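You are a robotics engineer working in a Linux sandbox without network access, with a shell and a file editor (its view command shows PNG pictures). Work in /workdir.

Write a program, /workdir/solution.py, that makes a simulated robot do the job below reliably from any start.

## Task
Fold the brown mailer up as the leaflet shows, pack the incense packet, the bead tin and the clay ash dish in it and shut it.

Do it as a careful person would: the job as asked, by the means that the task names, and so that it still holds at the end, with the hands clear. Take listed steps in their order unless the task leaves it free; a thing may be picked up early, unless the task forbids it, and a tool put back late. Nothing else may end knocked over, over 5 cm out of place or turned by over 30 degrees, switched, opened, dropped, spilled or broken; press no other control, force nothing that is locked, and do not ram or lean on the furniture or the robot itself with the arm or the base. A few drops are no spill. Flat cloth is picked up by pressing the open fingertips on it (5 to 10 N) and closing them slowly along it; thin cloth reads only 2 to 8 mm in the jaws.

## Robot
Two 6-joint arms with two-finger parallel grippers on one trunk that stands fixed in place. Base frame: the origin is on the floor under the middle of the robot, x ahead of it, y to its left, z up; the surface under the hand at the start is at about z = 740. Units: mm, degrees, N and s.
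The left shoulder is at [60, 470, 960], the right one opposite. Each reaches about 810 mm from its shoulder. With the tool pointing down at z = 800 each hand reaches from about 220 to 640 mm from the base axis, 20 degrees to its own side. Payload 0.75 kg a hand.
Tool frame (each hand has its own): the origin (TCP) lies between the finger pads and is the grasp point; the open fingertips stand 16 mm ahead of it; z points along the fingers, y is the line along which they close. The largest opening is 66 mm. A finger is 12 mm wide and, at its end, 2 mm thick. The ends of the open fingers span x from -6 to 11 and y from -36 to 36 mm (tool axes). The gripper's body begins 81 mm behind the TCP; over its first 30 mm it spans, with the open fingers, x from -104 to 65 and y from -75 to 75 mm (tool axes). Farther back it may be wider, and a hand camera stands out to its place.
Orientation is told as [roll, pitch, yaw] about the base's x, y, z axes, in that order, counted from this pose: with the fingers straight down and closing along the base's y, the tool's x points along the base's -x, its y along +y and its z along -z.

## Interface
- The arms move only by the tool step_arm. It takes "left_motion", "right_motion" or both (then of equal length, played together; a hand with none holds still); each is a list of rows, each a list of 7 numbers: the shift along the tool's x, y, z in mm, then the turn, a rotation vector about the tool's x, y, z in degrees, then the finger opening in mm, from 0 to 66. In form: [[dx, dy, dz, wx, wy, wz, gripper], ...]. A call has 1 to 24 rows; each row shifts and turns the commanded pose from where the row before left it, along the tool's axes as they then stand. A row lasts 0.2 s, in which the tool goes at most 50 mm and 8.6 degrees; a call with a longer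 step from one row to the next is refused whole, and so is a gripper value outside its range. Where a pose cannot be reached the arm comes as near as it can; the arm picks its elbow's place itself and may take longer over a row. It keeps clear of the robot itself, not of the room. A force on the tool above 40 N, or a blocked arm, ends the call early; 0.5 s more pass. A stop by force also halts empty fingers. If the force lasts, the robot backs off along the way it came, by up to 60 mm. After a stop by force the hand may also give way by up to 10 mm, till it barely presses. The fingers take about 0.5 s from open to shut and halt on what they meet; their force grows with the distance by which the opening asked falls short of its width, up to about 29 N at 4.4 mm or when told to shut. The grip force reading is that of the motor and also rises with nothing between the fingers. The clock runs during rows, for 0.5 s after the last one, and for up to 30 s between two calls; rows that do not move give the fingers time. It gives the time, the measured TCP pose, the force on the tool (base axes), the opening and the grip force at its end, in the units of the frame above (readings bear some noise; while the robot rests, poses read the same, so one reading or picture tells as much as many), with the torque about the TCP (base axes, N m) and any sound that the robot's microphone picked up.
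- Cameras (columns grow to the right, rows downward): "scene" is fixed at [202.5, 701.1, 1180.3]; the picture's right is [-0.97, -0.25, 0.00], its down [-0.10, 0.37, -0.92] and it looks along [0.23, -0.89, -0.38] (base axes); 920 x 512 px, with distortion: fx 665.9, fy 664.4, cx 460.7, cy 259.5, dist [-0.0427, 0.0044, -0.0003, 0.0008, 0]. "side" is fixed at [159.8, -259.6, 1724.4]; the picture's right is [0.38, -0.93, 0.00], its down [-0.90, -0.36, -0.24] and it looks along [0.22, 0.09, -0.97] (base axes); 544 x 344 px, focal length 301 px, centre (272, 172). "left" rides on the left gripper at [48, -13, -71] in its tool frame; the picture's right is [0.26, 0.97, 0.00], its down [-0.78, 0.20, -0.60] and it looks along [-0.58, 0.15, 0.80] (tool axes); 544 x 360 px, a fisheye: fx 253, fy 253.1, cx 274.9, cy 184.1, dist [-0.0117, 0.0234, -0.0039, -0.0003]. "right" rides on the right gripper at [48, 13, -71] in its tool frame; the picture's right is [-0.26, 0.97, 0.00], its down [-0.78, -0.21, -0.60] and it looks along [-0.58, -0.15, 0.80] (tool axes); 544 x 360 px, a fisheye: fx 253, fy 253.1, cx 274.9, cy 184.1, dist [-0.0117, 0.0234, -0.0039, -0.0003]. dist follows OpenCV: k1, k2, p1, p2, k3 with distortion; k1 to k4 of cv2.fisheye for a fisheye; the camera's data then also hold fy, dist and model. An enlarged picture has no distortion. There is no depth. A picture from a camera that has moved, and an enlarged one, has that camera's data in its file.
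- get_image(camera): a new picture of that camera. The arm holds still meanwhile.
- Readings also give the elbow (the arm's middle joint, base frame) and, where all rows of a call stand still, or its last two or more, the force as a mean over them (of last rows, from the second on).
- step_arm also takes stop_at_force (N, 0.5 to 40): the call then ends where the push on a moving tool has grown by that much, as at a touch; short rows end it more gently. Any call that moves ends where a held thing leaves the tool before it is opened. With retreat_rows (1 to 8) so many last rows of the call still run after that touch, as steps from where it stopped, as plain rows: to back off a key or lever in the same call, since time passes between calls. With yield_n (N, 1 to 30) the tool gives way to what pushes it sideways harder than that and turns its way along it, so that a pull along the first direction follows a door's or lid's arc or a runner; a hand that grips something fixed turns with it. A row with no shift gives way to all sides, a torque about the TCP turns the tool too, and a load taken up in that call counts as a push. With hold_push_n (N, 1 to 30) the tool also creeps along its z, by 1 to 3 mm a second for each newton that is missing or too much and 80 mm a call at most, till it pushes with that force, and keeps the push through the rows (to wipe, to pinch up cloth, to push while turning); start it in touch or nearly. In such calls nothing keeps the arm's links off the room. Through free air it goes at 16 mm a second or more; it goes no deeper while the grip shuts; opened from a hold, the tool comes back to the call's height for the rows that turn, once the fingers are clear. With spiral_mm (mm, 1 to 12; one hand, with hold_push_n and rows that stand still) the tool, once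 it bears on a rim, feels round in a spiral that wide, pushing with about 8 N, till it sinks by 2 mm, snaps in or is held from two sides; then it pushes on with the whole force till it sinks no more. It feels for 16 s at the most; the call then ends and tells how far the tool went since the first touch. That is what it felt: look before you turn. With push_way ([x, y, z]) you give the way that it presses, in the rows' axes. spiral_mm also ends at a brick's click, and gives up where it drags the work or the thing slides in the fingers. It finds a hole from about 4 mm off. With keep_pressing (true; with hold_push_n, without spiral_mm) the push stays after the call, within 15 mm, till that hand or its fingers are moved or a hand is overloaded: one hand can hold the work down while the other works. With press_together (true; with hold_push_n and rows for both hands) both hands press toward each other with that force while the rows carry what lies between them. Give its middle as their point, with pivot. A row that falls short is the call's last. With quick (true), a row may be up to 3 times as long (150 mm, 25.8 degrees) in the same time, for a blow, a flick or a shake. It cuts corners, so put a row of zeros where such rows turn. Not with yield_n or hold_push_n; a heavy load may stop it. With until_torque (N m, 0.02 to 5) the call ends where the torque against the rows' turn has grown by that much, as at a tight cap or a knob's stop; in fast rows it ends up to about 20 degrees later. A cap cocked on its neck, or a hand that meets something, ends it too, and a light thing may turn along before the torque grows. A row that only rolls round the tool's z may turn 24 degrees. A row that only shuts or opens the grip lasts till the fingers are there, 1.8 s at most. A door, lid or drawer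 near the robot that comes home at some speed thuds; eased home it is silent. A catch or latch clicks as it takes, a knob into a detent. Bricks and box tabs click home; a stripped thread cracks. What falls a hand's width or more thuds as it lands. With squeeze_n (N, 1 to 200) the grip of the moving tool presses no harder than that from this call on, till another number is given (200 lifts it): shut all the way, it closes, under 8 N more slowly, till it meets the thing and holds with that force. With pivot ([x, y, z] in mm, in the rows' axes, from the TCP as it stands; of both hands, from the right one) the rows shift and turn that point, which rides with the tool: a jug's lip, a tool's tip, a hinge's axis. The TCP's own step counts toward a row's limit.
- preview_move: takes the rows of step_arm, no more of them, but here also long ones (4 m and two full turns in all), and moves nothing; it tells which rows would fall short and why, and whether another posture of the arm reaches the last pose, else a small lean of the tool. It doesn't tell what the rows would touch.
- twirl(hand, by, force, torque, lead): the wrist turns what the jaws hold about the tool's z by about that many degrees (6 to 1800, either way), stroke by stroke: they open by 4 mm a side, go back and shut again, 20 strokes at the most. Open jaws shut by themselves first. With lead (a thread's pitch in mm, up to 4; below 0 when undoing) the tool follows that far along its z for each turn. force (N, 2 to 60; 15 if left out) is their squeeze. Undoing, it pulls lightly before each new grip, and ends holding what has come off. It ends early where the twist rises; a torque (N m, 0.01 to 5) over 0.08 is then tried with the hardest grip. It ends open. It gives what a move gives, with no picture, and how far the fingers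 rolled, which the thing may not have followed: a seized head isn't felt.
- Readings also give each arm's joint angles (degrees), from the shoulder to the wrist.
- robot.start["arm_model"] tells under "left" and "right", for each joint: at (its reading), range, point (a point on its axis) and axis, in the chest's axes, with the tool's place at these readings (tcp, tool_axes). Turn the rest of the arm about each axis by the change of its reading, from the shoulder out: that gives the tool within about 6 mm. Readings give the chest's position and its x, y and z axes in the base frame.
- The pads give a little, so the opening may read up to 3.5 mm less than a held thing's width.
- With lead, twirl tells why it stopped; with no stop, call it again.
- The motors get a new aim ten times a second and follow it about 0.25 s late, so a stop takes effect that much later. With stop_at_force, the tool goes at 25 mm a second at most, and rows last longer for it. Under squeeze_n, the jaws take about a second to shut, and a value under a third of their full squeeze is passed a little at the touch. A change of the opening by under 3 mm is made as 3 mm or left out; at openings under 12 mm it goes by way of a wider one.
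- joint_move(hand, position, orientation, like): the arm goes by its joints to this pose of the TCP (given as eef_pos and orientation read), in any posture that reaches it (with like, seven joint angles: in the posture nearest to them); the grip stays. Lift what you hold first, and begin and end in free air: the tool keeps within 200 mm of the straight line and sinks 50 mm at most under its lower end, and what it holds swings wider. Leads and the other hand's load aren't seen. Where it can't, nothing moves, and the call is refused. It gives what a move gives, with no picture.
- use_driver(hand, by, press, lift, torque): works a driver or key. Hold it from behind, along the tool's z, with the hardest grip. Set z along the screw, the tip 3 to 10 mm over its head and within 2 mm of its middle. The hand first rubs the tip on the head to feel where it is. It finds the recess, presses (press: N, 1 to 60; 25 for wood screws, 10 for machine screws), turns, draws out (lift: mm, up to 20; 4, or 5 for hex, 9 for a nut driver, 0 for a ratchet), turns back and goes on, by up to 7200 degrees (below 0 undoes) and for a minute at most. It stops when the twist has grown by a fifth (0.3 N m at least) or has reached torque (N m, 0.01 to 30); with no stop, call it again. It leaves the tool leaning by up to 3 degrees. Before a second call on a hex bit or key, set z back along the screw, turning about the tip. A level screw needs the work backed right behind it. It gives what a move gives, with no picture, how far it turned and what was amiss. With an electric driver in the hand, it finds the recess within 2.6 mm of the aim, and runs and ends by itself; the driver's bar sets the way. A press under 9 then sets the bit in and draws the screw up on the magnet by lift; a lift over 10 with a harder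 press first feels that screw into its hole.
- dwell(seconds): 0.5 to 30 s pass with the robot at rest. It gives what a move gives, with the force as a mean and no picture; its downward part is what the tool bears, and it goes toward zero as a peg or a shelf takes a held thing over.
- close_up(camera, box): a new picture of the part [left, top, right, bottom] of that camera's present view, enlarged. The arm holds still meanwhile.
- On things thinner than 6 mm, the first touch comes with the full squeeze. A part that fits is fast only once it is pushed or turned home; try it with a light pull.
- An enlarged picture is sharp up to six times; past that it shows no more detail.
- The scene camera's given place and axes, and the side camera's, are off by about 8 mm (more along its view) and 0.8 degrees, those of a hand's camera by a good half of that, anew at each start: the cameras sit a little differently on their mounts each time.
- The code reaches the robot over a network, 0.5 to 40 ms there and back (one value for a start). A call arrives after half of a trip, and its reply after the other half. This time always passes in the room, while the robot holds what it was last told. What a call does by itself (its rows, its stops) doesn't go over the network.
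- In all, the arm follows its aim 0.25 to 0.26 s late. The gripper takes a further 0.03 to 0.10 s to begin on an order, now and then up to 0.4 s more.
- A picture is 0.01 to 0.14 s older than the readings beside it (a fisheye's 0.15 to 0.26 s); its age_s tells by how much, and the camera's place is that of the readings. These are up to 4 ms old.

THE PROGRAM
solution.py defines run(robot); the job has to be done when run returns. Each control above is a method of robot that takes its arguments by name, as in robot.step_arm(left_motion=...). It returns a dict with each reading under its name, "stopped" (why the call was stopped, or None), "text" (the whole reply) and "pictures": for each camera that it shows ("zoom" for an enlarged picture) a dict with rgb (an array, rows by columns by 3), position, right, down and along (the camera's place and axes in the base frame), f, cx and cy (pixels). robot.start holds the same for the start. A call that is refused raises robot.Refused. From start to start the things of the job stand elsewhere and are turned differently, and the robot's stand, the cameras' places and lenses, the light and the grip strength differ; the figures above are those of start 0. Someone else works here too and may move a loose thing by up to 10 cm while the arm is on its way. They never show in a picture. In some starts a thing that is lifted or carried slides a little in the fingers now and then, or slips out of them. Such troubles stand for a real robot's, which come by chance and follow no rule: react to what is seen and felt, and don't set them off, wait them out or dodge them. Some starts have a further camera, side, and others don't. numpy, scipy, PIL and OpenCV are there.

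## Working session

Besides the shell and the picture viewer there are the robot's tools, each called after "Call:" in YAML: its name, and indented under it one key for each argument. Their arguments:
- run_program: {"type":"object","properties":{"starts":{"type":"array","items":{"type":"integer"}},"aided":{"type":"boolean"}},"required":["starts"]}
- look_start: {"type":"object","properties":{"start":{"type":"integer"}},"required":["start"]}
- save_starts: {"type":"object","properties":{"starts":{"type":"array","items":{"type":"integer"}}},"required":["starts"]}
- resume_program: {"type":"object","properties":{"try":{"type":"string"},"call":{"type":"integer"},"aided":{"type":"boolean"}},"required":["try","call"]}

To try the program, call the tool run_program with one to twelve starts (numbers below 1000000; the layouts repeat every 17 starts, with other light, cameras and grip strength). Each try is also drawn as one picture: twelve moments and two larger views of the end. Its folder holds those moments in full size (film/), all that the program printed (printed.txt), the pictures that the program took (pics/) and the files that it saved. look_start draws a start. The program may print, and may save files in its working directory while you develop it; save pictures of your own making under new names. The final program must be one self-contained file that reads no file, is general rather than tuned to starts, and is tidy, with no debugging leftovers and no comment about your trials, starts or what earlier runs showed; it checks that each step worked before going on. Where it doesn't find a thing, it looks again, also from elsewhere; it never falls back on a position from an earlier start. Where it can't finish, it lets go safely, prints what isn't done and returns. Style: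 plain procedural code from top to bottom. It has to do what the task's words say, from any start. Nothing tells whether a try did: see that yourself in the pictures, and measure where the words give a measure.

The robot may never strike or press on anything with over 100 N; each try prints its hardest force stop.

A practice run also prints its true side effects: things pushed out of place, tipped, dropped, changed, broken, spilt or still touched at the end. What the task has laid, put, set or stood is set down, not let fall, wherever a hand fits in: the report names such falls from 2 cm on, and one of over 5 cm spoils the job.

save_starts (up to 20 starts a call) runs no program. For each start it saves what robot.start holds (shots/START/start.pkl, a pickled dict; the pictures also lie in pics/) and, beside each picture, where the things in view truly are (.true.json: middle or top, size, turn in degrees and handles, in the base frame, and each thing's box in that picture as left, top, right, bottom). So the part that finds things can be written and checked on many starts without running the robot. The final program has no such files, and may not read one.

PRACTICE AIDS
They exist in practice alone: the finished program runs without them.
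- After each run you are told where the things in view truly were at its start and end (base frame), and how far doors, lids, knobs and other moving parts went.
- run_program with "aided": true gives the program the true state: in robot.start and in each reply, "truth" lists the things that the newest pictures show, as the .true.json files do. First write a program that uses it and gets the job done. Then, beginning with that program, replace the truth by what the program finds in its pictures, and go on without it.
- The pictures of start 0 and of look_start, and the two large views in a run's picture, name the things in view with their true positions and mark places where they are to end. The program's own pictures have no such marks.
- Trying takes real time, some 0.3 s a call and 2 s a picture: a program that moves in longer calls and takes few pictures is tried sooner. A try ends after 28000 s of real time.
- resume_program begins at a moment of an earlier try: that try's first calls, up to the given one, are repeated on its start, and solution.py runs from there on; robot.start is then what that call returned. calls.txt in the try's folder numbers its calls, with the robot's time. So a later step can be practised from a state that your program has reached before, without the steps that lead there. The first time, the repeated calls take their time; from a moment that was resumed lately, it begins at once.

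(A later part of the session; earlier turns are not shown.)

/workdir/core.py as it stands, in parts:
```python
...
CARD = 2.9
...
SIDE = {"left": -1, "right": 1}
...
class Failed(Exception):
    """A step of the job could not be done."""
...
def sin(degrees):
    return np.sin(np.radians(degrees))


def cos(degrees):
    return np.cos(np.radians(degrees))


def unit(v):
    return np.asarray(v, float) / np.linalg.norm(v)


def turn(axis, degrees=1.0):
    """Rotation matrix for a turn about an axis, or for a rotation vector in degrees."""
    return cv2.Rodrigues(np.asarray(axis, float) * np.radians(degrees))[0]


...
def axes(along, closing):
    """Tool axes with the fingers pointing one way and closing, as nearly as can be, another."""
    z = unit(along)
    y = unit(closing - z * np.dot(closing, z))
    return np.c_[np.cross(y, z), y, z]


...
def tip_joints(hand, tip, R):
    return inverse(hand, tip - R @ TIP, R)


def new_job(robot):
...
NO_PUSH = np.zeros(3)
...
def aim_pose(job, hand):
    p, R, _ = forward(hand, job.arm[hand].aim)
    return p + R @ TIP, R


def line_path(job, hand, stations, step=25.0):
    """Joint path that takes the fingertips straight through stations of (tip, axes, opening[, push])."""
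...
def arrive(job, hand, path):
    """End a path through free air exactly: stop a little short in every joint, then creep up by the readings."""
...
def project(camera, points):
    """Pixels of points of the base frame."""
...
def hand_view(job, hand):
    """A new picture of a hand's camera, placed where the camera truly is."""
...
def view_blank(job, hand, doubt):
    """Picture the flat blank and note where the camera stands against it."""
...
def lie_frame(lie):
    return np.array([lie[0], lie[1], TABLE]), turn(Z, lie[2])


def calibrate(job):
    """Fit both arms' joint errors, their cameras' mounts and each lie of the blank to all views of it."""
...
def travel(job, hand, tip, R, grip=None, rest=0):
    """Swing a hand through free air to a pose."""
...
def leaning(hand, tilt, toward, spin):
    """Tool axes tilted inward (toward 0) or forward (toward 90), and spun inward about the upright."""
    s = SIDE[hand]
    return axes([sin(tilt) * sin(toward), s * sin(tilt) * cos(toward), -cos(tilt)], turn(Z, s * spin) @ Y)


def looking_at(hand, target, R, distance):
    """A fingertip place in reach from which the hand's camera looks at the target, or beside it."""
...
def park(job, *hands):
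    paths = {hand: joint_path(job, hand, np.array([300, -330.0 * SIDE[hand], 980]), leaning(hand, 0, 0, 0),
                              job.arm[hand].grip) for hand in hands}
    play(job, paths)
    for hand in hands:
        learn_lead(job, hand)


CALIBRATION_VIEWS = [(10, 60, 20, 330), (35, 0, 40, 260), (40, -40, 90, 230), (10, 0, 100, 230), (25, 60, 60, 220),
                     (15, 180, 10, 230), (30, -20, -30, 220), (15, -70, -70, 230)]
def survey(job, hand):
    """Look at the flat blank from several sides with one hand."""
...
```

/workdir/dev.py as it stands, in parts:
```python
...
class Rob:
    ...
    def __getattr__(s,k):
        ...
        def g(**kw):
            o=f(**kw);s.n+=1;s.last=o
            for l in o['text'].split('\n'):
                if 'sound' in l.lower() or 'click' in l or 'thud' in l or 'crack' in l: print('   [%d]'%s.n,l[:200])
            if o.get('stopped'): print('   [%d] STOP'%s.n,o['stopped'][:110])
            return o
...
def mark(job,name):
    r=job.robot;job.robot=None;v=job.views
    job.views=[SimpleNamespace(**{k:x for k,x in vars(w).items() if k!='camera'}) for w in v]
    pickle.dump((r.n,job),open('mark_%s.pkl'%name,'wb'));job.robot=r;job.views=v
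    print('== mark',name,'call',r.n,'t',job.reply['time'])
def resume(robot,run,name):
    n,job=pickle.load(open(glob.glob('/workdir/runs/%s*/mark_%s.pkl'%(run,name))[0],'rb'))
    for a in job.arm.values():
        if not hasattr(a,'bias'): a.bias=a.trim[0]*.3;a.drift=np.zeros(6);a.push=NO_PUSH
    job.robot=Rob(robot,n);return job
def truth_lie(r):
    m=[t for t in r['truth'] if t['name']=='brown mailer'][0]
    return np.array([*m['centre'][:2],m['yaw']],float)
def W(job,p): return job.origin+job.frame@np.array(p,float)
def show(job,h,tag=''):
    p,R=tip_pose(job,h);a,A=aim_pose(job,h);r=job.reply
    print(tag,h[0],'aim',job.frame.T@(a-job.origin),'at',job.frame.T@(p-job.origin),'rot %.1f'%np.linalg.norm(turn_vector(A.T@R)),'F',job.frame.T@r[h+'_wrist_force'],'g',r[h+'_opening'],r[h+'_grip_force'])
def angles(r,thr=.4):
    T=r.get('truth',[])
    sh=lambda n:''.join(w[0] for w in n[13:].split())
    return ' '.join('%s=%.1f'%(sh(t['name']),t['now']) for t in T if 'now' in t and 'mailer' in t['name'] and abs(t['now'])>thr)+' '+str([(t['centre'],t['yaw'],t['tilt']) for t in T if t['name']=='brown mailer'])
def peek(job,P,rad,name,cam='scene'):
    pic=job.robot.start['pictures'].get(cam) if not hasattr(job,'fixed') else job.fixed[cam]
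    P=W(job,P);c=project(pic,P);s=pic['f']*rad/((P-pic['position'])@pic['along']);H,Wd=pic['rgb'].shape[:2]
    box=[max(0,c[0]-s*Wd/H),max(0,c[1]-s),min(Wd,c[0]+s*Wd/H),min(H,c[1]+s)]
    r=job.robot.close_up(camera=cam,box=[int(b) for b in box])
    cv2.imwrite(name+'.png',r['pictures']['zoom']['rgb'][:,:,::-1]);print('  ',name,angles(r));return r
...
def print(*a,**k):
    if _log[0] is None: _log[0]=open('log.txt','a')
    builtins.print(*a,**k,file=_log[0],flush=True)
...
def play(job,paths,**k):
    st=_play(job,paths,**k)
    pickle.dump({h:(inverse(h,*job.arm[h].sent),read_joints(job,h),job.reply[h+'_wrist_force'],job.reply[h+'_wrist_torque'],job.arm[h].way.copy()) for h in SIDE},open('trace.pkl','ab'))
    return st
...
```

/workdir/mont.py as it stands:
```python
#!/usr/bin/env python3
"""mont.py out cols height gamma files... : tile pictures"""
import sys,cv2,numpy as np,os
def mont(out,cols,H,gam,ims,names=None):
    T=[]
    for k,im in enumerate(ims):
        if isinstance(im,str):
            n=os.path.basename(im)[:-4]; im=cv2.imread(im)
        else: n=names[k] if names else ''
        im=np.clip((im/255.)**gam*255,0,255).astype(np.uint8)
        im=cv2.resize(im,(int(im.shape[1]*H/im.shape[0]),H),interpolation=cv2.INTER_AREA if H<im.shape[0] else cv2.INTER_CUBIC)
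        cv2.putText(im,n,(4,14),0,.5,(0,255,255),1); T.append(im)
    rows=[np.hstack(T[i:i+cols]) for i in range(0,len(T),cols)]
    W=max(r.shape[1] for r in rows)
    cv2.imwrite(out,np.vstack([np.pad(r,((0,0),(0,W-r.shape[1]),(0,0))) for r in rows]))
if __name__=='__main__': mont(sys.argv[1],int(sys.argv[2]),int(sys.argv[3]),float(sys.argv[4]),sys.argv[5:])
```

```bash
cd /workdir && cat > work.py <<'E'
from box import *

# ---------------------------------------------------------------- working in the mailer's frame

def placed_station(job, p, R, grip, push=NO_PUSH):
    return job.origin + job.frame @ np.asarray(p, float), job.frame @ R, grip, job.frame @ np.asarray(push, float)


def box_path(job, hand, stations, step=25.0):
    return line_path(job, hand, [placed_station(job, *station) for station in stations], step)


def move(job, hand, stations, step=25.0, rest=0, **options):
    """Take the fingertips through stations of (tip, axes, opening[, push]) in the mailer's frame."""
    path = box_path(job, hand, stations, step)
    stopped = play(job, {hand: path + path[-1:] * rest}, **options)
    if stopped:
        raise Failed("the %s hand was stopped: %s" % (hand, stopped))


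def approach(job, hand, p, R, grip, away):
    """Swing a hand to a place some way off a pose, then bring it there straight and exactly."""
    travel(job, hand, *placed_station(job, np.add(p, away), R, grip)[:3])
    arrive(job, hand, box_path(job, hand, [(p, R, grip)]))


def box_pose(job, hand):
    """The aim of a hand's fingertips, in the mailer's frame."""
    p, R = aim_pose(job, hand)
    return job.frame.T @ (p - job.origin), job.frame.T @ R


def leave(job, hand, *shifts):
    """Take a hand straight away by some shifts in the mailer's frame."""
    p, R = box_pose(job, hand)
    move(job, hand, [(q, R, job.arm[hand].grip) for q in p + np.cumsum(shifts, 0)])


def tool(along, closing, camera=-Y):
    """Tool axes, of the two that point and close alike, with the hand's camera more to the given side."""
    R = axes(along, closing)
    return R if R[:, 0] @ camera > 0 else axes(along, -np.asarray(closing))


def inward(hand, tilt, swing=0.0):
    """The way the fingers point when the hand leans out to its own side, swung about the upright toward the lid."""
    return -np.array([SIDE[hand] * sin(tilt) * cos(swing), sin(tilt) * sin(swing), cos(tilt)])


def hold_down(job, hand, x, y, tilt=40, swing=0.0, force=18):
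    """Press the shut fingers on flat card, so that the mailer stays where it is."""
    p, R = np.array([SIDE[hand] * x, y, CARD + 1]), tool(inward(hand, tilt, swing), turn(Z, SIDE[hand] * swing) @ X)
    approach(job, hand, p + 5 * Z, R, 0, 60 * Z - 30 * R[:, 2])
    move(job, hand, [(p, R, 0), (p, R, 0, -force * Z)], step=6)


def let_go(job, hand):
    p, R = box_pose(job, hand)
    move(job, hand, [(p, R, 0), (p + 8 * Z, R, 0)], step=6)
    leave(job, hand, 40 * Z - 50 * R[:, 2])


def drag(job, lie):
    """Slide the flat blank to a new lie with a hand pressed on each outer wall."""
    start, paths = job.lies[-1], {hand: [] for hand in SIDE}
    count = int(max(np.linalg.norm((lie - start)[:2]) / 10, abs(lie[2] - start[2]) / 4)) + 2
    for hand in SIDE:
        hold_down(job, hand, 125, 0, 35, force=7)
    for hand in SIDE:
        (p, R), stations = box_pose(job, hand), []
        for share in np.linspace(0, 1, count):
            origin, frame = lie_frame(start + (lie - start) * share)
            stations.append([origin + frame @ p, job.frame @ R, 0])
        for a, b in zip(stations, stations[1:]):
            paths[hand].append((tip_joints(hand, *b[:2]), 0, 3.5 * unit(b[0] - a[0] + 1e-6) - 7 * Z))
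    play(job, paths)
    job.lies.append(lie)
    job.origin, job.frame = lie_frame(lie)
    for hand in SIDE:
        let_go(job, hand)


def pry(job, hand, pivot, out, length, angle):
    """Tip up a flap that lies flat: one fingertip presses at its crease while the other grips its far edge."""
    grip, pivot, press = min(66.0, length + 5), np.array([*pivot, CARD]), -14 * Z
    flat = -np.degrees((CARD - 1) / grip)

    def pose(angle, width=grip):
        across = out * cos(angle) + Z * sin(angle)
        return pivot + across * width / 2, tool(out * sin(angle) - Z * cos(angle), across, -Y + 0.1 * SIDE[hand] * X)

    p, R = pose(flat)
    approach(job, hand, p + 6 * Z, R, grip, 50 * Z)
    move(job, hand, [(p, R, grip), (p, R, grip, press)], step=5)
    move(job, hand, [(*pose(flat, length), length - 15, press)], rest=5, squeeze_n=8)
    width = job.reply[hand + "_opening"]
    caught = abs(width - length) < 9 and job.reply[hand + "_grip_force"] > 4
    if caught:
        move(job, hand, [(*pose(a, width), length - 15, press) for a in np.linspace(flat, angle, 7)[1:]], step=10)
    p, R = box_pose(job, hand)
    across = R[:, 1] * np.sign(R[:, 1] @ out)
    move(job, hand, [(p, R, length - 15), (p + 2 * across + 2 * Z, R, min(66, width + 6))], rest=2, squeeze_n=200)
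    leave(job, hand, 15 * Z - 20 * R[:, 2])
    return caught
E
cat >> dev.py <<'E'
import work
work.play=play
from work import *
def truth_show(job,tag=''):
    r=job.robot.get_image(camera='scene');print('  T',tag,angles(r));return r
def refind(job):
    for h in SIDE:
        for tilt,toward,spin,dist in (CALIBRATION_VIEWS[0],CALIBRATION_VIEWS[4]):
            R=leaning(h,tilt,toward,spin);tip=looking_at(h,job.origin+job.frame@[0,50,0]-30*SIDE[h]*Y,R,dist)
            travel(job,h,tip,R,66,rest=2);print(view_blank(job,h,1.0));calibrate(job)
        park(job,h)
    print('lie',job.lies[-1])
E
cat > solution.py <<'E'
import sys; sys.path.insert(0,'/workdir')
from dev import *
def run(robot):
    robot=Rob(robot);job=new_job(robot);job.fixed=robot.start['pictures']
    job.lies=[truth_lie(robot.start)];job.origin,job.frame=lie_frame(job.lies[0])
    park(job,'left','right')
    for h in SIDE: survey(job,h)
    calibrate(job);print('lie',job.lies)
    mark(job,'cal')
    drag(job,np.array([max(355,job.lies[0][0]),25,-90.]))
    park(job,'left','right');truth_show(job)
    refind(job)
    mark(job,'drag')
E
```

```text
(no output)
```

Call:
run_program:
  starts: [4,8]
  aided: true

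```text
start 4: the program ran to its end; ended at 97 s after 63 calls; force stops 0; side effects: none; picture: runs/023_start4/film.png
truly, at the start (base frame, mm): brown mailer middle [373.0, -67.0, 741.0], turned -77.0 degrees; incense packet middle [321.0, -357.0, 749.0], turned 145.0 degrees; brown mailer inside top [377.0, -66.0, 743.0], turned -77.0 degrees; bead tin middle [567.0, 291.0, 749.0], turned 32.0 degrees; clay ash dish middle [567.0, -237.0, 748.0], turned -143.0 degrees; brown mailer left outer wall middle [345.0, 55.0, 741.0], turned to -0.0 degrees (shut 90.0, open 0.0); brown mailer left wall top middle [337.0, 89.0, 741.0], turned to 0.0 degrees (shut 90.0, open 0.0); brown mailer left inner wall middle [329.0, 122.0, 741.0], turned to 0.0 degrees (shut 90.0, open 0.0); brown mailer left back ear middle [429.0, 63.0, 741.0], turned to 0.0 degrees (shut 90.0, open 0.0); brown mailer left front ear middle [265.0, 25.0, 741.0], turned to -0.0 degrees (shut 90.0, open 0.0); brown mailer right front ear middle [317.0, -197.0, 741.0], turned to -0.0 degrees (shut 90.0, open 0.0); brown mailer right wall top middle [410.0, -222.0, 741.0], turned to 0.0 degrees (shut 90.0, open 0.0); brown mailer right outer wall middle [402.0, -188.0, 741.0], turned to -0.0 degrees (shut 90.0, open 0.0); brown mailer right inner wall middle [418.0, -256.0, 741.0], turned to 0.0 degrees (shut 90.0, open 0.0); brown mailer back wall middle [457.0, -47.0, 741.0], turned to -0.0 degrees (shut 90.0, open 0.0); brown mailer front wall middle [290.0, -86.0, 741.0], turned to 0.0 degrees (shut 90.0, open 0.0)
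truly, at the end (base frame, mm): brown mailer middle [373.0, 20.0, 742.0], turned -88.0 degrees; incense packet middle [321.0, -357.0, 749.0], turned 145.0 degrees; brown mailer inside top [377.0, 20.0, 743.0], turned -88.0 degrees; bead tin middle [567.0, 291.0, 749.0], turned 32.0 degrees; clay ash dish middle [567.0, -237.0, 748.0], turned -143.0 degrees; clay trunk middle [420.0, -463.0, 810.0], turned -90.0 degrees; clay bough middle [475.0, -405.0, 784.0], turned 0.0 degrees; brown mailer left inner wall middle [367.0, 214.0, 742.0], turned to -0.0 degrees (shut 90.0, open 0.0); brown mailer left wall top middle [368.0, 179.0, 742.0], turned to 0.2 degrees (shut 90.0, open 0.0); brown mailer right inner wall middle [378.0, -174.0, 742.0], turned to -0.0 degrees (shut 90.0, open 0.0); clay wreath middle [517.0, -463.0, 809.0], turned 0.0 degrees; pegged painting block middle [475.0, -435.0, 756.0], turned -90.0 degrees; brown mailer left outer wall middle [369.0, 145.0, 742.0], turned to 0.0 degrees (shut 90.0, open 0.0); brown mailer right wall top middle [377.0, -140.0, 742.0], turned to 0.3 degrees (shut 90.0, open 0.0); brown mailer left front ear middle [285.0, 131.0, 742.0], turned to 0.0 degrees (shut 90.0, open 0.0); brown mailer right front ear middle [292.0, -97.0, 742.0], turned to 0.1 degrees (shut 90.0, open 0.0)
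truly, parts that move: brown mailer left outer wall turns from 90 (shut) to 0 (open) degrees: -0 at the start, -0 to -0 on the way, 0 at the end; brown mailer left wall top turns from 90 (shut) to 0 (open) degrees: 0 at the start, 0 to 0.2 on the way, 0.2 at the end; brown mailer left inner wall turns from 90 (shut) to 0 (open) degrees: 0 at the start, 0 to 0 on the way, -0 at the end; brown mailer left back ear turns from 90 (shut) to 0 (open) degrees: 0 at the start, 0 to 0 on the way, 0 at the end; brown mailer left front ear turns from 90 (shut) to 0 (open) degrees: -0 at the start, -0 to -0 on the way, 0 at the end; brown mailer right front ear turns from 90 (shut) to 0 (open) degrees: -0 at the start, -0 to 0.1 on the way, 0.1 at the end; brown mailer right wall top turns from 90 (shut) to 0 (open) degrees: 0 at the start, 0 to 0.3 on the way, 0.3 at the end; brown mailer right outer wall turns from 90 (shut) to 0 (open) degrees: -0 at the start, -0 to -0 on the way, -0 at the end

start 8: the program ran to its end; ended at 96 s after 64 calls; force stops 0; side effects: none; picture: runs/023_start8/film.png
truly, at the start (base frame, mm): brown mailer middle [361.0, -25.0, 741.0], turned -110.0 degrees; incense packet middle [405.0, -299.0, 749.0], turned -31.0 degrees; brown mailer inside top [365.0, -26.0, 743.0], turned -110.0 degrees; bead tin middle [547.0, 171.0, 749.0], turned -144.0 degrees; clay ash dish middle [541.0, -300.0, 748.0], turned -173.0 degrees; brown mailer left front ear middle [321.0, 111.0, 741.0], turned to -0.0 degrees (shut 90.0, open 0.0); brown mailer left outer wall middle [404.0, 92.0, 741.0], turned to -0.0 degrees (shut 90.0, open 0.0); brown mailer front wall middle [281.0, 5.0, 741.0], turned to 0.0 degrees (shut 90.0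, open 0.0); brown mailer left wall top middle [416.0, 125.0, 741.0], turned to 0.0 degrees (shut 90.0, open 0.0); brown mailer right inner wall middle [294.0, -207.0, 741.0], turned to 0.0 degrees (shut 90.0, open 0.0); brown mailer left inner wall middle [428.0, 157.0, 741.0], turned to 0.0 degrees (shut 90.0, open 0.0); brown mailer left back ear middle [479.0, 53.0, 741.0], turned to 0.0 degrees (shut 90.0, open 0.0); brown mailer right wall top middle [305.0, -175.0, 741.0], turned to 0.0 degrees (shut 90.0, open 0.0); clay bough middle [475.0, -455.0, 784.0], turned 0.0 degrees; brown mailer back wall middle [441.0, -55.0, 741.0], turned to -0.0 degrees (shut 90.0, open 0.0); clay trunk middle [420.0, -513.0, 810.0], turned -90.0 degrees
truly, at the end (base frame, mm): brown mailer middle [361.0, 11.0, 742.0], turned -95.0 degrees; incense packet middle [405.0, -299.0, 749.0], turned -31.0 degrees; brown mailer inside top [365.0, 11.0, 743.0], turned -95.0 degrees; bead tin middle [547.0, 171.0, 749.0], turned -144.0 degrees; clay ash dish middle [541.0, -300.0, 748.0], turned -173.0 degrees; brown mailer left inner wall middle [377.0, 205.0, 742.0], turned to -0.0 degrees (shut 90.0, open 0.0); clay trunk middle [420.0, -513.0, 810.0], turned -90.0 degrees; brown mailer right inner wall middle [345.0, -182.0, 742.0], turned to -0.0 degrees (shut 90.0, open 0.0); clay bough middle [475.0, -455.0, 784.0], turned 0.0 degrees; brown mailer left wall top middle [374.0, 171.0, 742.0], turned to 0.3 degrees (shut 90.0, open 0.0); brown mailer right wall top middle [347.0, -148.0, 742.0], turned to 0.3 degrees (shut 90.0, open 0.0); brown mailer left front ear middle [287.0, 132.0, 742.0], turned to 0.1 degrees (shut 90.0, open 0.0); brown mailer left outer wall middle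 [371.0, 136.0, 742.0], turned to 0.0 degrees (shut 90.0, open 0.0); brown mailer right outer wall middle [350.0, -113.0, 742.0], turned to 0.0 degrees (shut 90.0, open 0.0); pegged painting block middle [475.0, -485.0, 756.0], turned -90.0 degrees; clay wreath middle [517.0, -513.0, 809.0], turned 0.0 degrees
truly, parts that move: brown mailer left front ear turns from 90 (shut) to 0 (open) degrees: -0 at the start, -0 to 0.1 on the way, 0.1 at the end; brown mailer left outer wall turns from 90 (shut) to 0 (open) degrees: -0 at the start, -0 to -0 on the way, 0 at the end; brown mailer front wall turns from 90 (shut) to 0 (open) degrees: 0 at the start, 0 to 0.1 on the way, 0.1 at the end; brown mailer left wall top turns from 90 (shut) to 0 (open) degrees: 0 at the start, 0 to 0.3 on the way, 0.3 at the end; brown mailer right inner wall turns from 90 (shut) to 0 (open) degrees: 0 at the start, 0 to 0 on the way, -0 at the end; brown mailer left inner wall turns from 90 (shut) to 0 (open) degrees: 0 at the start, 0 to 0 on the way, -0 at the end; brown mailer left back ear turns from 90 (shut) to 0 (open) degrees: 0 at the start, 0 to 0.1 on the way, 0.1 at the end; brown mailer right wall top turns from 90 (shut) to 0 (open) degrees: 0 at the start, 0 to 0.3 on the way, 0.3 at the end
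```

```bash
cd /workdir && tail -n 30 runs/023_*/log.txt
```

```text
==> runs/023_start4/log.txt <==
lie [array([372.2, -68.4, -77.1])]
== mark cal call 35 t 54.2
  T   [([373.0, 20.0, 742.0], -88.0, 0)]
True
True
True
True
lie [372.5  18.1 -88.7]
== mark drag call 63 t 96.6

==> runs/023_start8/log.txt <==
lie [array([ 365.9,  -22.7, -110.4])]
== mark cal call 35 t 54.0
  T   [([361.0, 11.0, 742.0], -95.0, 0)]
True
True
True
True
lie [365.4  14.2 -94.9]
== mark drag call 64 t 95.9
```

```bash
cd /workdir && python3 - <<'E'
s=open('work.py').read()
a=s.index('def hold_down');b=s.index('def let_go')
s=s[:a]+'''def hold_down(job, hand, x, y, R, force=18):
    """Press the shut fingers on flat card, so that the mailer stays where it is."""
    p = np.array([SIDE[hand] * x, y, CARD + np.abs(R[2]) @ [5, 2, 0]])
    approach(job, hand, p + 5 * Z, R, 0, 60 * Z - 30 * R[:, 2])
    move(job, hand, [(p, R, 0), (p, R, 0, -force * Z)], step=6)


'''+s[b:]
s=s.replace("hold_down(job, hand, 125, 0, 35, force=7)","hold_down(job, hand, 125, 0, tool(inward(hand, 35), X), force=7)")
s+='''

def behind_back_wall(angle, x=80):
    """The left hand's pose with one open finger behind the back wall, as that stands at an angle."""
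    roll = min(angle, 90 + 0.3 * (angle - 90))
    up = Z * cos(roll) - Y * sin(roll)
    R = tool(inward("left", 62 - 7 * min(1, angle / 90) ** 2), up, -Y - Z)
    touch = np.array([-x, 54, CARD / 2]) + turn(X, angle) @ [0, 42, -CARD / 2]
    touch[2] = max(touch[2], 1.8)
    return touch + 33 * R[:, 1] * np.sign(R[:, 1] @ up), R, 66


def swing(job, hand, pose, first, last):
    move(job, hand, [pose(a) for a in np.linspace(first, last, int(abs(last - first) / 6) + 2)], step=10)
'''
open('work.py','w').write(s)
E
cat > solution.py <<'E'
import sys; sys.path.insert(0,'/workdir')
from dev import *
def run(robot):
    job=resume(robot,'023_start4','drag')
    print(pry(job,'left',(-88,80),-X,51.5,26));truth_show(job)
    hold_down(job,'right',55,-28,tool(inward('right',40),Y,-Z))
    p,R,g=behind_back_wall(0,148)
    approach(job,'left',p+4*Z,R,g,[-20,0,60])
    move(job,'left',[(p,R,g),(p,R,g,-3*Z)],step=4);show(job,'left')
    peek(job,[-100,90,20],70,'a0')
    move(job,'left',[(*behind_back_wall(0,110),-3*Z)],step=8);show(job,'left')
    peek(job,[-100,90,20],70,'a1')
    move(job,'left',[(*behind_back_wall(0,80),[2,0,-3])],step=8);show(job,'left')
    peek(job,[-100,90,20],70,'a2')
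    for a,b in ((0,20),(20,50),(50,85),(85,40)):
        swing(job,'left',behind_back_wall,a,b);show(job,'left')
        peek(job,[0,50,60],150,'b%d'%b)
    mark(job,'b1')
    let_go(job,'right')
    hold_down(job,'right',145,0,tool(inward('right',35),X),22)
    for a,b in ((40,90),(90,115),(115,130),(130,142),(142,75)):
        swing(job,'left',behind_back_wall,a,b);show(job,'left')
        peek(job,[0,50,60],150,'c%d'%b)
    leave(job,'left',[-90,0,40],[0,0,80]);let_go(job,'right');park(job,'left','right')
    peek(job,[0,50,60],150,'d')
    mark(job,'back')
E
```

```text
(no output)
```

Call:
resume_program:
  try: "023_start4"
  call: 63
  aided: true

```text
start 4: the program ran to its end; ended at 181 s after 58 calls; force stops 0; side effects: none; picture: runs/024_start4/film.png
truly, at the start (base frame, mm): brown mailer middle [373.0, -67.0, 741.0], turned -77.0 degrees; incense packet middle [321.0, -357.0, 749.0], turned 145.0 degrees; brown mailer inside top [377.0, -66.0, 743.0], turned -77.0 degrees; bead tin middle [567.0, 291.0, 749.0], turned 32.0 degrees; clay ash dish middle [567.0, -237.0, 748.0], turned -143.0 degrees; brown mailer left outer wall middle [345.0, 55.0, 741.0], turned to -0.0 degrees (shut 90.0, open 0.0); brown mailer left wall top middle [337.0, 89.0, 741.0], turned to 0.0 degrees (shut 90.0, open 0.0); brown mailer left inner wall middle [329.0, 122.0, 741.0], turned to 0.0 degrees (shut 90.0, open 0.0); brown mailer left back ear middle [429.0, 63.0, 741.0], turned to 0.0 degrees (shut 90.0, open 0.0); brown mailer left front ear middle [265.0, 25.0, 741.0], turned to -0.0 degrees (shut 90.0, open 0.0); brown mailer right front ear middle [317.0, -197.0, 741.0], turned to -0.0 degrees (shut 90.0, open 0.0); brown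 mailer right wall top middle [410.0, -222.0, 741.0], turned to 0.0 degrees (shut 90.0, open 0.0); brown mailer right outer wall middle [402.0, -188.0, 741.0], turned to -0.0 degrees (shut 90.0, open 0.0); brown mailer right inner wall middle [418.0, -256.0, 741.0], turned to 0.0 degrees (shut 90.0, open 0.0); brown mailer back wall middle [457.0, -47.0, 741.0], turned to -0.0 degrees (shut 90.0, open 0.0); brown mailer front wall middle [290.0, -86.0, 741.0], turned to 0.0 degrees (shut 90.0, open 0.0)
truly, at the end (base frame, mm): brown mailer middle [374.0, -1.0, 745.0], turned -92.0 degrees; incense packet middle [321.0, -357.0, 749.0], turned 145.0 degrees; brown mailer inside top [378.0, -1.0, 746.0], turned -92.0 degrees; bead tin middle [567.0, 291.0, 749.0], turned 32.0 degrees; clay ash dish middle [567.0, -237.0, 748.0], turned -143.0 degrees; clay trunk middle [420.0, -463.0, 810.0], turned -90.0 degrees; clay bough middle [475.0, -405.0, 784.0], turned 0.0 degrees; brown mailer right inner wall middle [366.0, -195.0, 745.0], turned to -0.0 degrees (shut 90.0, open 0.0); brown mailer left inner wall middle [382.0, 193.0, 745.0], turned to -0.0 degrees (shut 90.0, open 0.0); brown mailer right wall top middle [368.0, -161.0, 745.0], turned to 0.5 degrees (shut 90.0, open 0.0); brown mailer left wall top middle [381.0, 159.0, 745.0], turned to 0.1 degrees (shut 90.0, open 0.0); clay wreath middle [517.0, -463.0, 809.0], turned 0.0 degrees; pegged painting block middle [475.0, -435.0, 756.0], turned -90.0 degrees; brown mailer left front ear middle [295.0, 116.0, 751.0], turned to 0.0 degrees (shut 90.0, open 0.0); brown mailer right front ear middle [286.0, -111.0, 751.0], turned to 0.4 degrees (shut 90.0, open 0.0); brown mailer right outer wall middle [369.0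, -126.0, 745.0], turned to -0.0 degrees (shut 90.0, open 0.0)
truly, parts that move: brown mailer left outer wall turns from 90 (shut) to 0 (open) degrees: -0 at the start, -0 to 0.2 on the way, 0 at the end; brown mailer left wall top turns from 90 (shut) to 0 (open) degrees: 0 at the start, 0 to 0.2 on the way, 0.1 at the end; brown mailer left inner wall turns from 90 (shut) to 0 (open) degrees: 0 at the start, 0 to 0 on the way, -0 at the end; brown mailer left back ear turns from 90 (shut) to 0 (open) degrees: 0 at the start, 0 to 98.8 on the way, 49.2 at the end; brown mailer left front ear turns from 90 (shut) to 0 (open) degrees: -0 at the start, -0 to -0 on the way, 0 at the end; brown mailer right front ear turns from 90 (shut) to 0 (open) degrees: -0 at the start, -0 to 0.4 on the way, 0.4 at the end; brown mailer right wall top turns from 90 (shut) to 0 (open) degrees: 0 at the start, 0 to 0.5 on the way, 0.5 at the end; brown mailer right outer wall turns from 90 (shut) to 0 (open) degrees: -0 at the start, -0.1 to 1 on the way, -0 at the end
```

```bash
cd /workdir/runs/024_* && cat log.txt && python3 ../../mont.py ../../a.png 4 250 0.8 a0.png a1.png a2.png b20.png b50.png b85.png b40.png c90.png c115.png c130.png c142.png d.png
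```

```text
True
  T  lbe=6.5 [([375.0, 10.0, 742.0], -89.0, 0)]
 l aim [-132.5   96.    30.9] at [-131.9   96.1   31.9] rot 0.4 F [-1.1 -2.   6.1] g 65.4 0.0
   a0 lbe=6.6 [([375.0, 10.0, 741.0], -89.0, 0)]
 l aim [-94.5  96.   30.9] at [-114.5  111.6   31.8] rot 2.7 F [-4.  -0.9  3.8] g 65.4 0.0
   a1 lbe=6.6 [([375.0, 10.0, 741.0], -89.0, 0)]
 l aim [-64.5  96.   30.9] at [-90.2 120.3  32. ] rot 3.9 F [-9.6  0.3  3.9] g 66.0 0.2
   a2 lbe=9.8 [([375.0, 9.0, 741.0], -89.0, 0)]
 l aim [-65.5  81.4  41.3] at [-71.7  84.9  34.9] rot 1.4 F [-0.1  5.7 -6.1] g 66.0 0.2
   b20 lbe=28.2 bw=7.3 l=-0.6 [([375.0, 9.0, 742.0], -89.0, 0)]
 l aim [-70.3  55.4  49.4] at [-81.9  63.1  39.6] rot 2.4 F [-1.4  6.  -7.5] g 66.0 0.6
   b50 lbe=39.9 fw=3.9 row=1.0 bw=13.5 [([371.0, 11.0, 745.0], -87.0, 4)]
 l aim [-78.7  26.2  45.1] at [-82.8  30.4  43.3] rot 1.2 F [ 0.   1.9 -2. ] g 66.0 0.0
   b85 lbe=95.9 fw=0.9 row=0.8 bw=6.5 [([372.0, 10.0, 741.0], -87.0, 0)]
 l aim [-68.3  64.2  48. ] at [-70.3  66.3  48.1] rot 0.2 F [-2.1 -2.5  2.5] g 66.0 0.3
   b40 lbe=98.8 fw=0.9 row=0.8 bw=5.9 [([372.0, 10.0, 741.0], -87.0, 0)]
== mark b1 call 99 t 146.8
 l aim [-80.   22.5  43.5] at [-79.5  22.1  43.1] rot 0.3 F [ 1.2  2.2 -2.6] g 66.0 0.1
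   c90 lbe=55.2 bw=5.1 [([374.0, -1.0, 742.0], -92.0, 0)]
 l aim [-82.    4.8  37.2] at [-82.1   4.4  36.7] rot 0.4 F [ 1.   2.1 -2.7] g 66.0 0.1
   c115 lbe=55.2 fw=0.9 [([374.0, -1.0, 742.0], -92.0, 0)]
 l aim [-83.2  -4.4  29.9] at [-82.4  -4.7  30.6] rot 0.2 F [0.4 0.6 1.2] g 66.0 0.0
   c130 lbe=55.2 fw=0.9 [([374.0, -1.0, 742.0], -92.0, 0)]
 l aim [-84.2 -10.4  22.4] at [-83.6 -11.5  23.7] rot 0.3 F [0.1 0.2 0.8] g 66.0 0.0
   c142 lbe=55.2 fw=0.9 [([374.0, -1.0, 742.0], -92.0, 0)]
 l aim [-76.1  34.1  47.7] at [-76.1  32.7  49. ] rot 0.5 F [-3.9 -6.1  4.8] g 65.4 0.0
   c75 rwt=0.5 lbe=53.8 [([374.0, -1.0, 741.0], -92.0, 0)]
   d rwt=0.5 [([374.0, -1.0, 745.0], -92.0, 4)]
== mark back call 121 t 180.5
```

View /workdir/a.png

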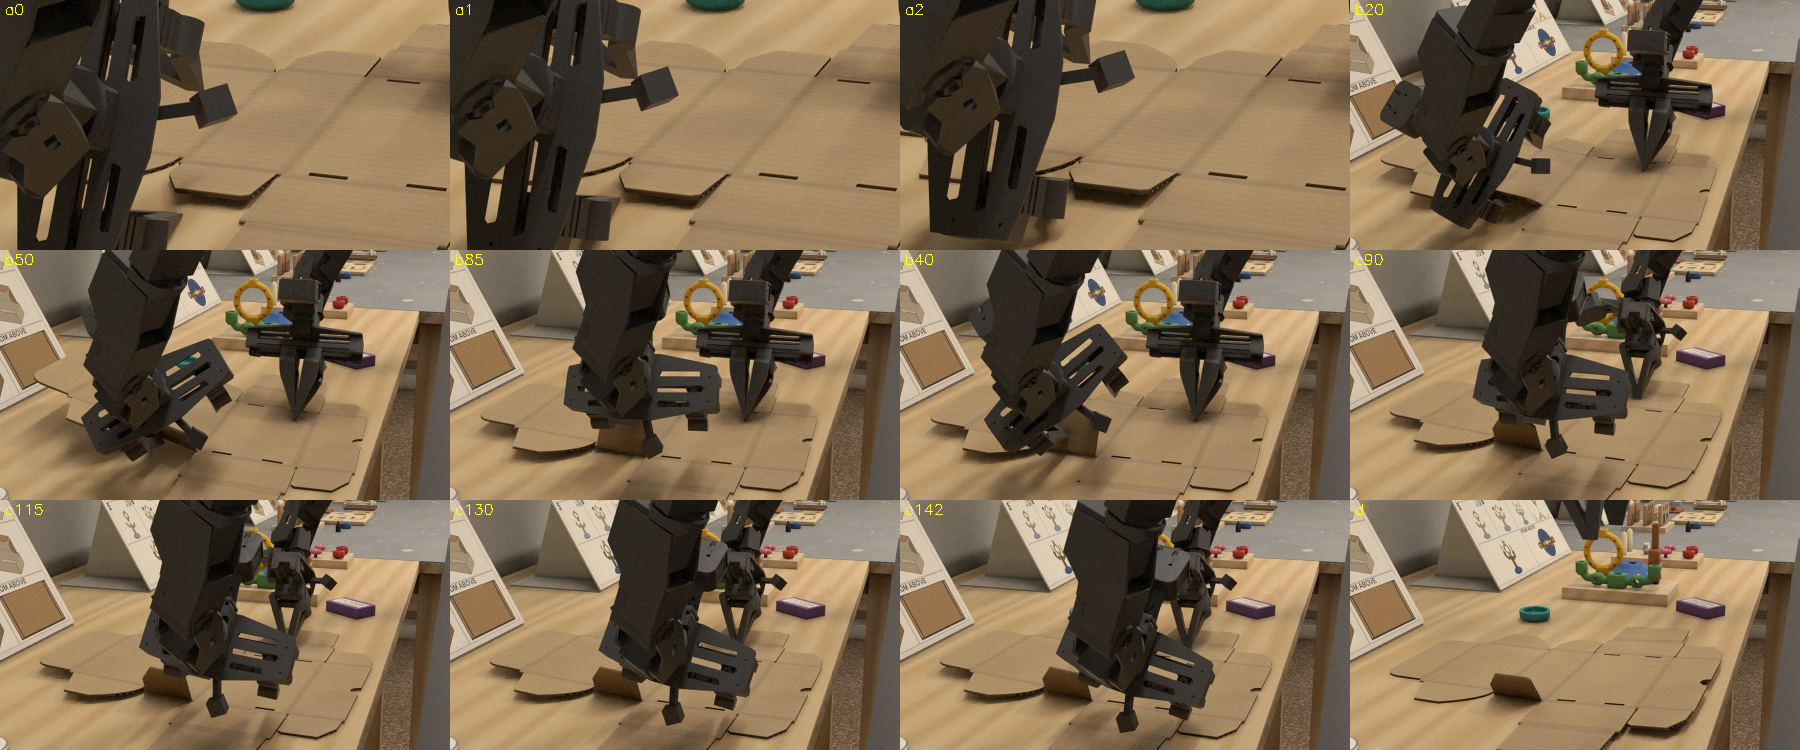

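```bash
cd /workdir && python3 - <<'E'
s=open('work.py').read()
a=s.index('def pry');b=s.index('def behind_back')
s=s[:a]+'''def pry(job, hand, pivot, out, length, angle):
    """Tip up a flap that lies flat: one fingertip presses at its crease while the other grips its far edge."""
    grip, pivot, press = min(66.0, length + 5), np.array([*pivot, CARD]), -14 * Z
    flat = -np.degrees((CARD - 1) / grip)

    def pose(angle, width):
        across = out * cos(angle) + Z * sin(angle)
        return pivot + across * width / 2, tool(out * sin(angle) - Z * cos(angle), across, -Y + 0.1 * SIDE[hand] * X)

    p, R = pose(flat, grip)
    approach(job, hand, p + 6 * Z, R, grip, 50 * Z)
    move(job, hand, [(p, R, grip), (p, R, grip, press)], step=5)
    move(job, hand, [(*pose(flat, length), length - 15, press)], rest=5, squeeze_n=8)
    width = job.reply[hand + "_opening"]
    caught = abs(width - length) < 9 and job.reply[hand + "_grip_force"] > 4
    if not caught:
        angle = flat
    move(job, hand, [(*pose(a, width), length - 15, press) for a in np.linspace(flat, angle, 7)[1:]], step=10)
    job.probe()
    width = job.reply[hand + "_opening"]
    grip = min(66.0, width + 5)
    p, R = pose(angle, grip)
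    move(job, hand, [(*pose(angle, width), grip, press), (p, R, grip, press / 3), (p + 3 * Z, R, grip)], step=10,
         rest=1, squeeze_n=200)
    leave(job, hand, 15 * Z - 20 * R[:, 2])
    return caught


'''+s[b:]
open('work.py','w').write(s)
s=open('dev.py').read()
s=s.replace("r=job.robot;job.robot=None;v=job.views","r=job.robot;job.robot=None;v=job.views;pb=job.__dict__.pop('probe',None)").replace("job.robot=r;job.views=v","job.robot=r;job.views=v;job.probe=pb")
s=s.replace("job.robot=Rob(robot,n);return job","job.robot=Rob(robot,n);job.probe=lambda *a:None;return job")
s=s.replace("            if o.get('stopped')","            if k=='step_arm' and ('short' in o['text'] or 'reach' in o['text']): print('   [%d] SHORT'%s.n,[l[:200] for l in o['text'].split('\\n') if 'short' in l or 'reach' in l])\n            if o.get('stopped')")
open('dev.py','w').write(s)
E
cat > solution.py <<'E'
import sys; sys.path.insert(0,'/workdir')
from dev import *
def run(robot):
    job=resume(robot,'023_start4','drag')
    job.probe=lambda:(show(job,'left'),peek(job,[-50,70,40],110,'a0'))
    print(pry(job,'left',(-106,52),Y,61,60));peek(job,[0,50,60],150,'a1')
    park(job,'left')
    hold_down(job,'right',55,-28,tool(inward('right',40),Y,-Z))
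    peek(job,[0,50,60],150,'a2')
    mark(job,'pried')
E
```

```text
(no output)
```

Call:
resume_program:
  try: "023_start4"
  call: 63
  aided: true

```text
start 4: the program ran to its end; ended at 127 s after 20 calls; force stops 0; side effects: mailer is still touched; picture: runs/025_start4/film.png
truly, at the start (base frame, mm): brown mailer middle [373.0, -67.0, 741.0], turned -77.0 degrees; incense packet middle [321.0, -357.0, 749.0], turned 145.0 degrees; brown mailer inside top [377.0, -66.0, 743.0], turned -77.0 degrees; bead tin middle [567.0, 291.0, 749.0], turned 32.0 degrees; clay ash dish middle [567.0, -237.0, 748.0], turned -143.0 degrees; brown mailer left outer wall middle [345.0, 55.0, 741.0], turned to -0.0 degrees (shut 90.0, open 0.0); brown mailer left wall top middle [337.0, 89.0, 741.0], turned to 0.0 degrees (shut 90.0, open 0.0); brown mailer left inner wall middle [329.0, 122.0, 741.0], turned to 0.0 degrees (shut 90.0, open 0.0); brown mailer left back ear middle [429.0, 63.0, 741.0], turned to 0.0 degrees (shut 90.0, open 0.0); brown mailer left front ear middle [265.0, 25.0, 741.0], turned to -0.0 degrees (shut 90.0, open 0.0); brown mailer right front ear middle [317.0, -197.0, 741.0], turned to -0.0 degrees (shut 90.0, open 0.0); brown mailer right wall top middle [410.0, -222.0, 741.0], turned to 0.0 degrees (shut 90.0, open 0.0); brown mailer right outer wall middle [402.0, -188.0, 741.0], turned to -0.0 degrees (shut 90.0, open 0.0); brown mailer right inner wall middle [418.0, -256.0, 741.0], turned to 0.0 degrees (shut 90.0, open 0.0); brown mailer back wall middle [457.0, -47.0, 741.0], turned to -0.0 degrees (shut 90.0, open 0.0); brown mailer front wall middle [290.0, -86.0, 741.0], turned to 0.0 degrees (shut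 90.0, open 0.0)
truly, at the end (base frame, mm): brown mailer middle [376.0, 19.0, 741.0], turned -88.0 degrees; incense packet middle [321.0, -357.0, 749.0], turned 145.0 degrees; brown mailer inside top [380.0, 19.0, 743.0], turned -88.0 degrees; bead tin middle [567.0, 291.0, 749.0], turned 32.0 degrees; clay ash dish middle [567.0, -237.0, 748.0], turned -143.0 degrees; brown mailer right outer wall middle [380.0, -106.0, 742.0], turned to 0.0 degrees (shut 90.0, open 0.0); brown mailer right front ear middle [296.0, -98.0, 742.0], turned to 0.1 degrees (shut 90.0, open 0.0); brown mailer front wall middle [290.0, 16.0, 742.0], turned to 0.1 degrees (shut 90.0, open 0.0); brown mailer right wall top middle [381.0, -141.0, 742.0], turned to 0.3 degrees (shut 90.0, open 0.0); brown mailer right back ear middle [464.0, -92.0, 742.0], turned to 0.1 degrees (shut 90.0, open 0.0); brown mailer back wall middle [461.0, 22.0, 742.0], turned to 0.3 degrees (shut 90.0, open 0.0); brown mailer right inner wall middle [382.0, -175.0, 742.0], turned to -0.0 degrees (shut 90.0, open 0.0); brown mailer left front ear middle [287.0, 130.0, 742.0], turned to 0.1 degrees (shut 90.0, open 0.0); brown mailer left outer wall middle [371.0, 144.0, 742.0], turned to -0.0 degrees (shut 90.0, open 0.0); brown mailer right lid wing middle [549.0, -80.0, 742.0], turned to 0.0 degrees (shut 90.0, open 0.0); brown mailer left back ear middle [456.0, 136.0, 742.0], turned to 0.0 degrees (shut 90.0, open 0.0)
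truly, parts that move: brown mailer left outer wall turns from 90 (shut) to 0 (open) degrees: -0 at the start, -0 to -0 on the way, -0 at the end; brown mailer left wall top turns from 90 (shut) to 0 (open) degrees: 0 at the start, 0 to 0.2 on the way, 0.2 at the end; brown mailer left inner wall turns from 90 (shut) to 0 (open) degrees: 0 at the start, 0 to 0 on the way, -0 at the end; brown mailer left back ear turns from 90 (shut) to 0 (open) degrees: 0 at the start, 0 to 0.3 on the way, 0 at the end; brown mailer left front ear turns from 90 (shut) to 0 (open) degrees: -0 at the start, -0 to 0.1 on the way, 0.1 at the end; brown mailer right front ear turns from 90 (shut) to 0 (open) degrees: -0 at the start, -0 to 0.1 on the way, 0.1 at the end; brown mailer right wall top turns from 90 (shut) to 0 (open) degrees: 0 at the start, 0 to 0.3 on the way, 0.3 at the end; brown mailer right outer wall turns from 90 (shut) to 0 (open) degrees: -0 at the start, -0 to -0 on the way, 0 at the end
```

```bash
cd /workdir/runs/025_* && cat log.txt && python3 ../../mont.py ../../a.png 3 330 0.8 a0.png a1.png a2.png
```

```text
 l aim [-106.    67.7   30.1] at [-107.8   64.3   23.8] rot 1.2 F [-0.3  0.3 11. ] g 45.0 0.0
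   a0 llw=0.5 l=-0.5 [([375.0, 19.0, 742.0], -88.0, 0)]
True
   a1 llw=0.5 l=-0.5 [([376.0, 19.0, 742.0], -88.0, 0)]
   a2  [([376.0, 19.0, 741.0], -88.0, 0)]
== mark pried call 83 t 127.1
```

View /workdir/a.png

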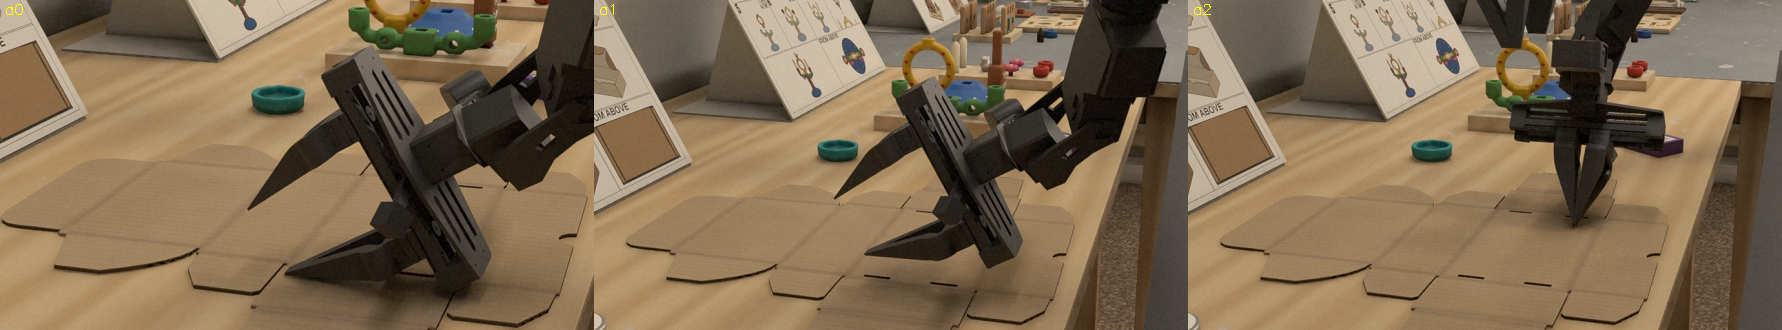

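```bash
cd /workdir && python3 - <<'E'
s=open('work.py').read()
s=s.replace("""    move(job, hand, [(p, R, grip), (p, R, grip, press)], step=5)
""","""    job.probe('hover')
    move(job, hand, [(p, R, grip), (p, R, grip, press)], step=5)
    job.probe('press')
""").replace("""    caught = abs(""","""    job.probe('shut')
    caught = abs(""").replace("job.probe()","job.probe('up')")
open('work.py','w').write(s)
E
cat >> dev.py <<'E'
def hzoom(job,h,P,rad,name):
    v=hand_view(job,h);c=project(v.camera,W(job,P));s=253*rad/np.linalg.norm(W(job,P)-v.camera['position'])
    r=job.robot.close_up(camera=h,box=[int(max(0,c[0]-s*1.5)),int(max(0,c[1]-s)),int(min(544,c[0]+s*1.5)),int(min(360,c[1]+s))])
    cv2.imwrite(name+'.png',r['pictures']['zoom']['rgb'][:,:,::-1])
E
cat > solution.py <<'E'
import sys; sys.path.insert(0,'/workdir')
from dev import *
def run(robot):
    job=resume(robot,'023_start4','drag')
    job.probe=lambda n:(show(job,'left'),peek(job,[-106,115,5],25,n),hzoom(job,'left',[-106,115,3],25,n+'h'))
    print(pry(job,'left',(-106,52),Y,61,10))
E
```

```text
(no output)
```

Call:
resume_program:
  try: "023_start4"
  call: 63
  aided: true

```text
start 4: the program ran to its end; ended at 111 s after 22 calls; force stops 0; side effects: none; picture: runs/026_start4/film.png
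truly, at the start (base frame, mm): brown mailer middle [373.0, -67.0, 741.0], turned -77.0 degrees; incense packet middle [321.0, -357.0, 749.0], turned 145.0 degrees; brown mailer inside top [377.0, -66.0, 743.0], turned -77.0 degrees; bead tin middle [567.0, 291.0, 749.0], turned 32.0 degrees; clay ash dish middle [567.0, -237.0, 748.0], turned -143.0 degrees; brown mailer left outer wall middle [345.0, 55.0, 741.0], turned to -0.0 degrees (shut 90.0, open 0.0); brown mailer left wall top middle [337.0, 89.0, 741.0], turned to 0.0 degrees (shut 90.0, open 0.0); brown mailer left inner wall middle [329.0, 122.0, 741.0], turned to 0.0 degrees (shut 90.0, open 0.0); brown mailer left back ear middle [429.0, 63.0, 741.0], turned to 0.0 degrees (shut 90.0, open 0.0); brown mailer left front ear middle [265.0, 25.0, 741.0], turned to -0.0 degrees (shut 90.0, open 0.0); brown mailer right front ear middle [317.0, -197.0, 741.0], turned to -0.0 degrees (shut 90.0, open 0.0); brown mailer right wall top middle [410.0, -222.0, 741.0], turned to 0.0 degrees (shut 90.0, open 0.0); brown mailer right outer wall middle [402.0, -188.0, 741.0], turned to -0.0 degrees (shut 90.0, open 0.0); brown mailer right inner wall middle [418.0, -256.0, 741.0], turned to 0.0 degrees (shut 90.0, open 0.0); brown mailer back wall middle [457.0, -47.0, 741.0], turned to -0.0 degrees (shut 90.0, open 0.0); brown mailer front wall middle [290.0, -86.0, 741.0], turned to 0.0 degrees (shut 90.0, open 0.0)
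truly, at the end (base frame, mm): brown mailer middle [373.0, 19.0, 742.0], turned -88.0 degrees; incense packet middle [321.0, -357.0, 749.0], turned 145.0 degrees; brown mailer inside top [377.0, 19.0, 743.0], turned -88.0 degrees; bead tin middle [567.0, 291.0, 749.0], turned 32.0 degrees; clay ash dish middle [567.0, -237.0, 748.0], turned -143.0 degrees; brown mailer left back ear middle [453.0, 136.0, 742.0], turned to 1.1 degrees (shut 90.0, open 0.0); brown mailer left outer wall middle [369.0, 144.0, 742.0], turned to -0.0 degrees (shut 90.0, open 0.0); brown mailer left lid wing middle [539.0, 130.0, 742.0], turned to 0.0 degrees (shut 90.0, open 0.0); brown mailer left wall top middle [368.0, 179.0, 742.0], turned to 0.2 degrees (shut 90.0, open 0.0); brown mailer back wall middle [459.0, 22.0, 741.0], turned to 0.0 degrees (shut 90.0, open 0.0); brown mailer left inner wall middle [366.0, 213.0, 742.0], turned to -0.0 degrees (shut 90.0, open 0.0); brown mailer lid middle [542.0, 25.0, 742.0], turned to 0.2 degrees (shut 90.0, open 0.0); brown mailer left front ear middle [285.0, 130.0, 742.0], turned to 0.1 degrees (shut 90.0, open 0.0); brown mailer front wall middle [288.0, 16.0, 742.0], turned to 0.1 degrees (shut 90.0, open 0.0); brown mailer tuck flap middle [622.0, 28.0, 742.0], turned to -0.1 degrees (shut 90.0, open 0.0); brown mailer right back ear middle [461.0, -92.0, 742.0], turned to 0.1 degrees (shut 90.0, open 0.0)
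truly, parts that move: brown mailer left outer wall turns from 90 (shut) to 0 (open) degrees: -0 at the start, -0 to -0 on the way, -0 at the end; brown mailer left wall top turns from 90 (shut) to 0 (open) degrees: 0 at the start, 0 to 0.2 on the way, 0.2 at the end; brown mailer left inner wall turns from 90 (shut) to 0 (open) degrees: 0 at the start, 0 to 0 on the way, -0 at the end; brown mailer left back ear turns from 90 (shut) to 0 (open) degrees: 0 at the start, 0 to 9.1 on the way, 1.1 at the end; brown mailer left front ear turns from 90 (shut) to 0 (open) degrees: -0 at the start, -0 to 0.1 on the way, 0.1 at the end; brown mailer right front ear turns from 90 (shut) to 0 (open) degrees: -0 at the start, -0 to 0.1 on the way, 0.1 at the end; brown mailer right wall top turns from 90 (shut) to 0 (open) degrees: 0 at the start, 0 to 0.3 on the way, 0.3 at the end; brown mailer right outer wall turns from 90 (shut) to 0 (open) degrees: -0 at the start, -0 to -0 on the way, -0 at the end
```

```bash
cd /workdir/runs/026_* && cat log.txt && python3 ../../mont.py ../../a.png 4 280 0.7 hover.png press.png shut.png up.png hoverh.png pressh.png shuth.png uph.png
```

```text
 l aim [-107.1   85.     6. ] at [-107.1   85.     6. ] rot 0.0 F [1.2 1.6 0.7] g 66.0 0.1
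   hover  [([373.0, 20.0, 742.0], -88.0, 0)]
 l aim [-106.   85.    2.] at [-106.8   84.4    2.3] rot 0.4 F [-3.6 -1.6 14.5] g 66.0 0.0
   press  [([373.0, 19.0, 742.0], -88.0, 0)]
 l aim [-106.    82.5    2. ] at [-106.8   82.9    2.6] rot 0.5 F [2.4 5.  8.8] g 62.9 6.2
   shut  [([373.0, 19.0, 742.0], -88.0, 0)]
 l aim [-106.    83.     8.4] at [-107.    82.2    9. ] rot 0.8 F [3.5 4.5 8.5] g 62.6 5.6
   up lbe=9.0 bw=10.3 [([374.0, 19.0, 741.0], -88.0, 0)]
True
```

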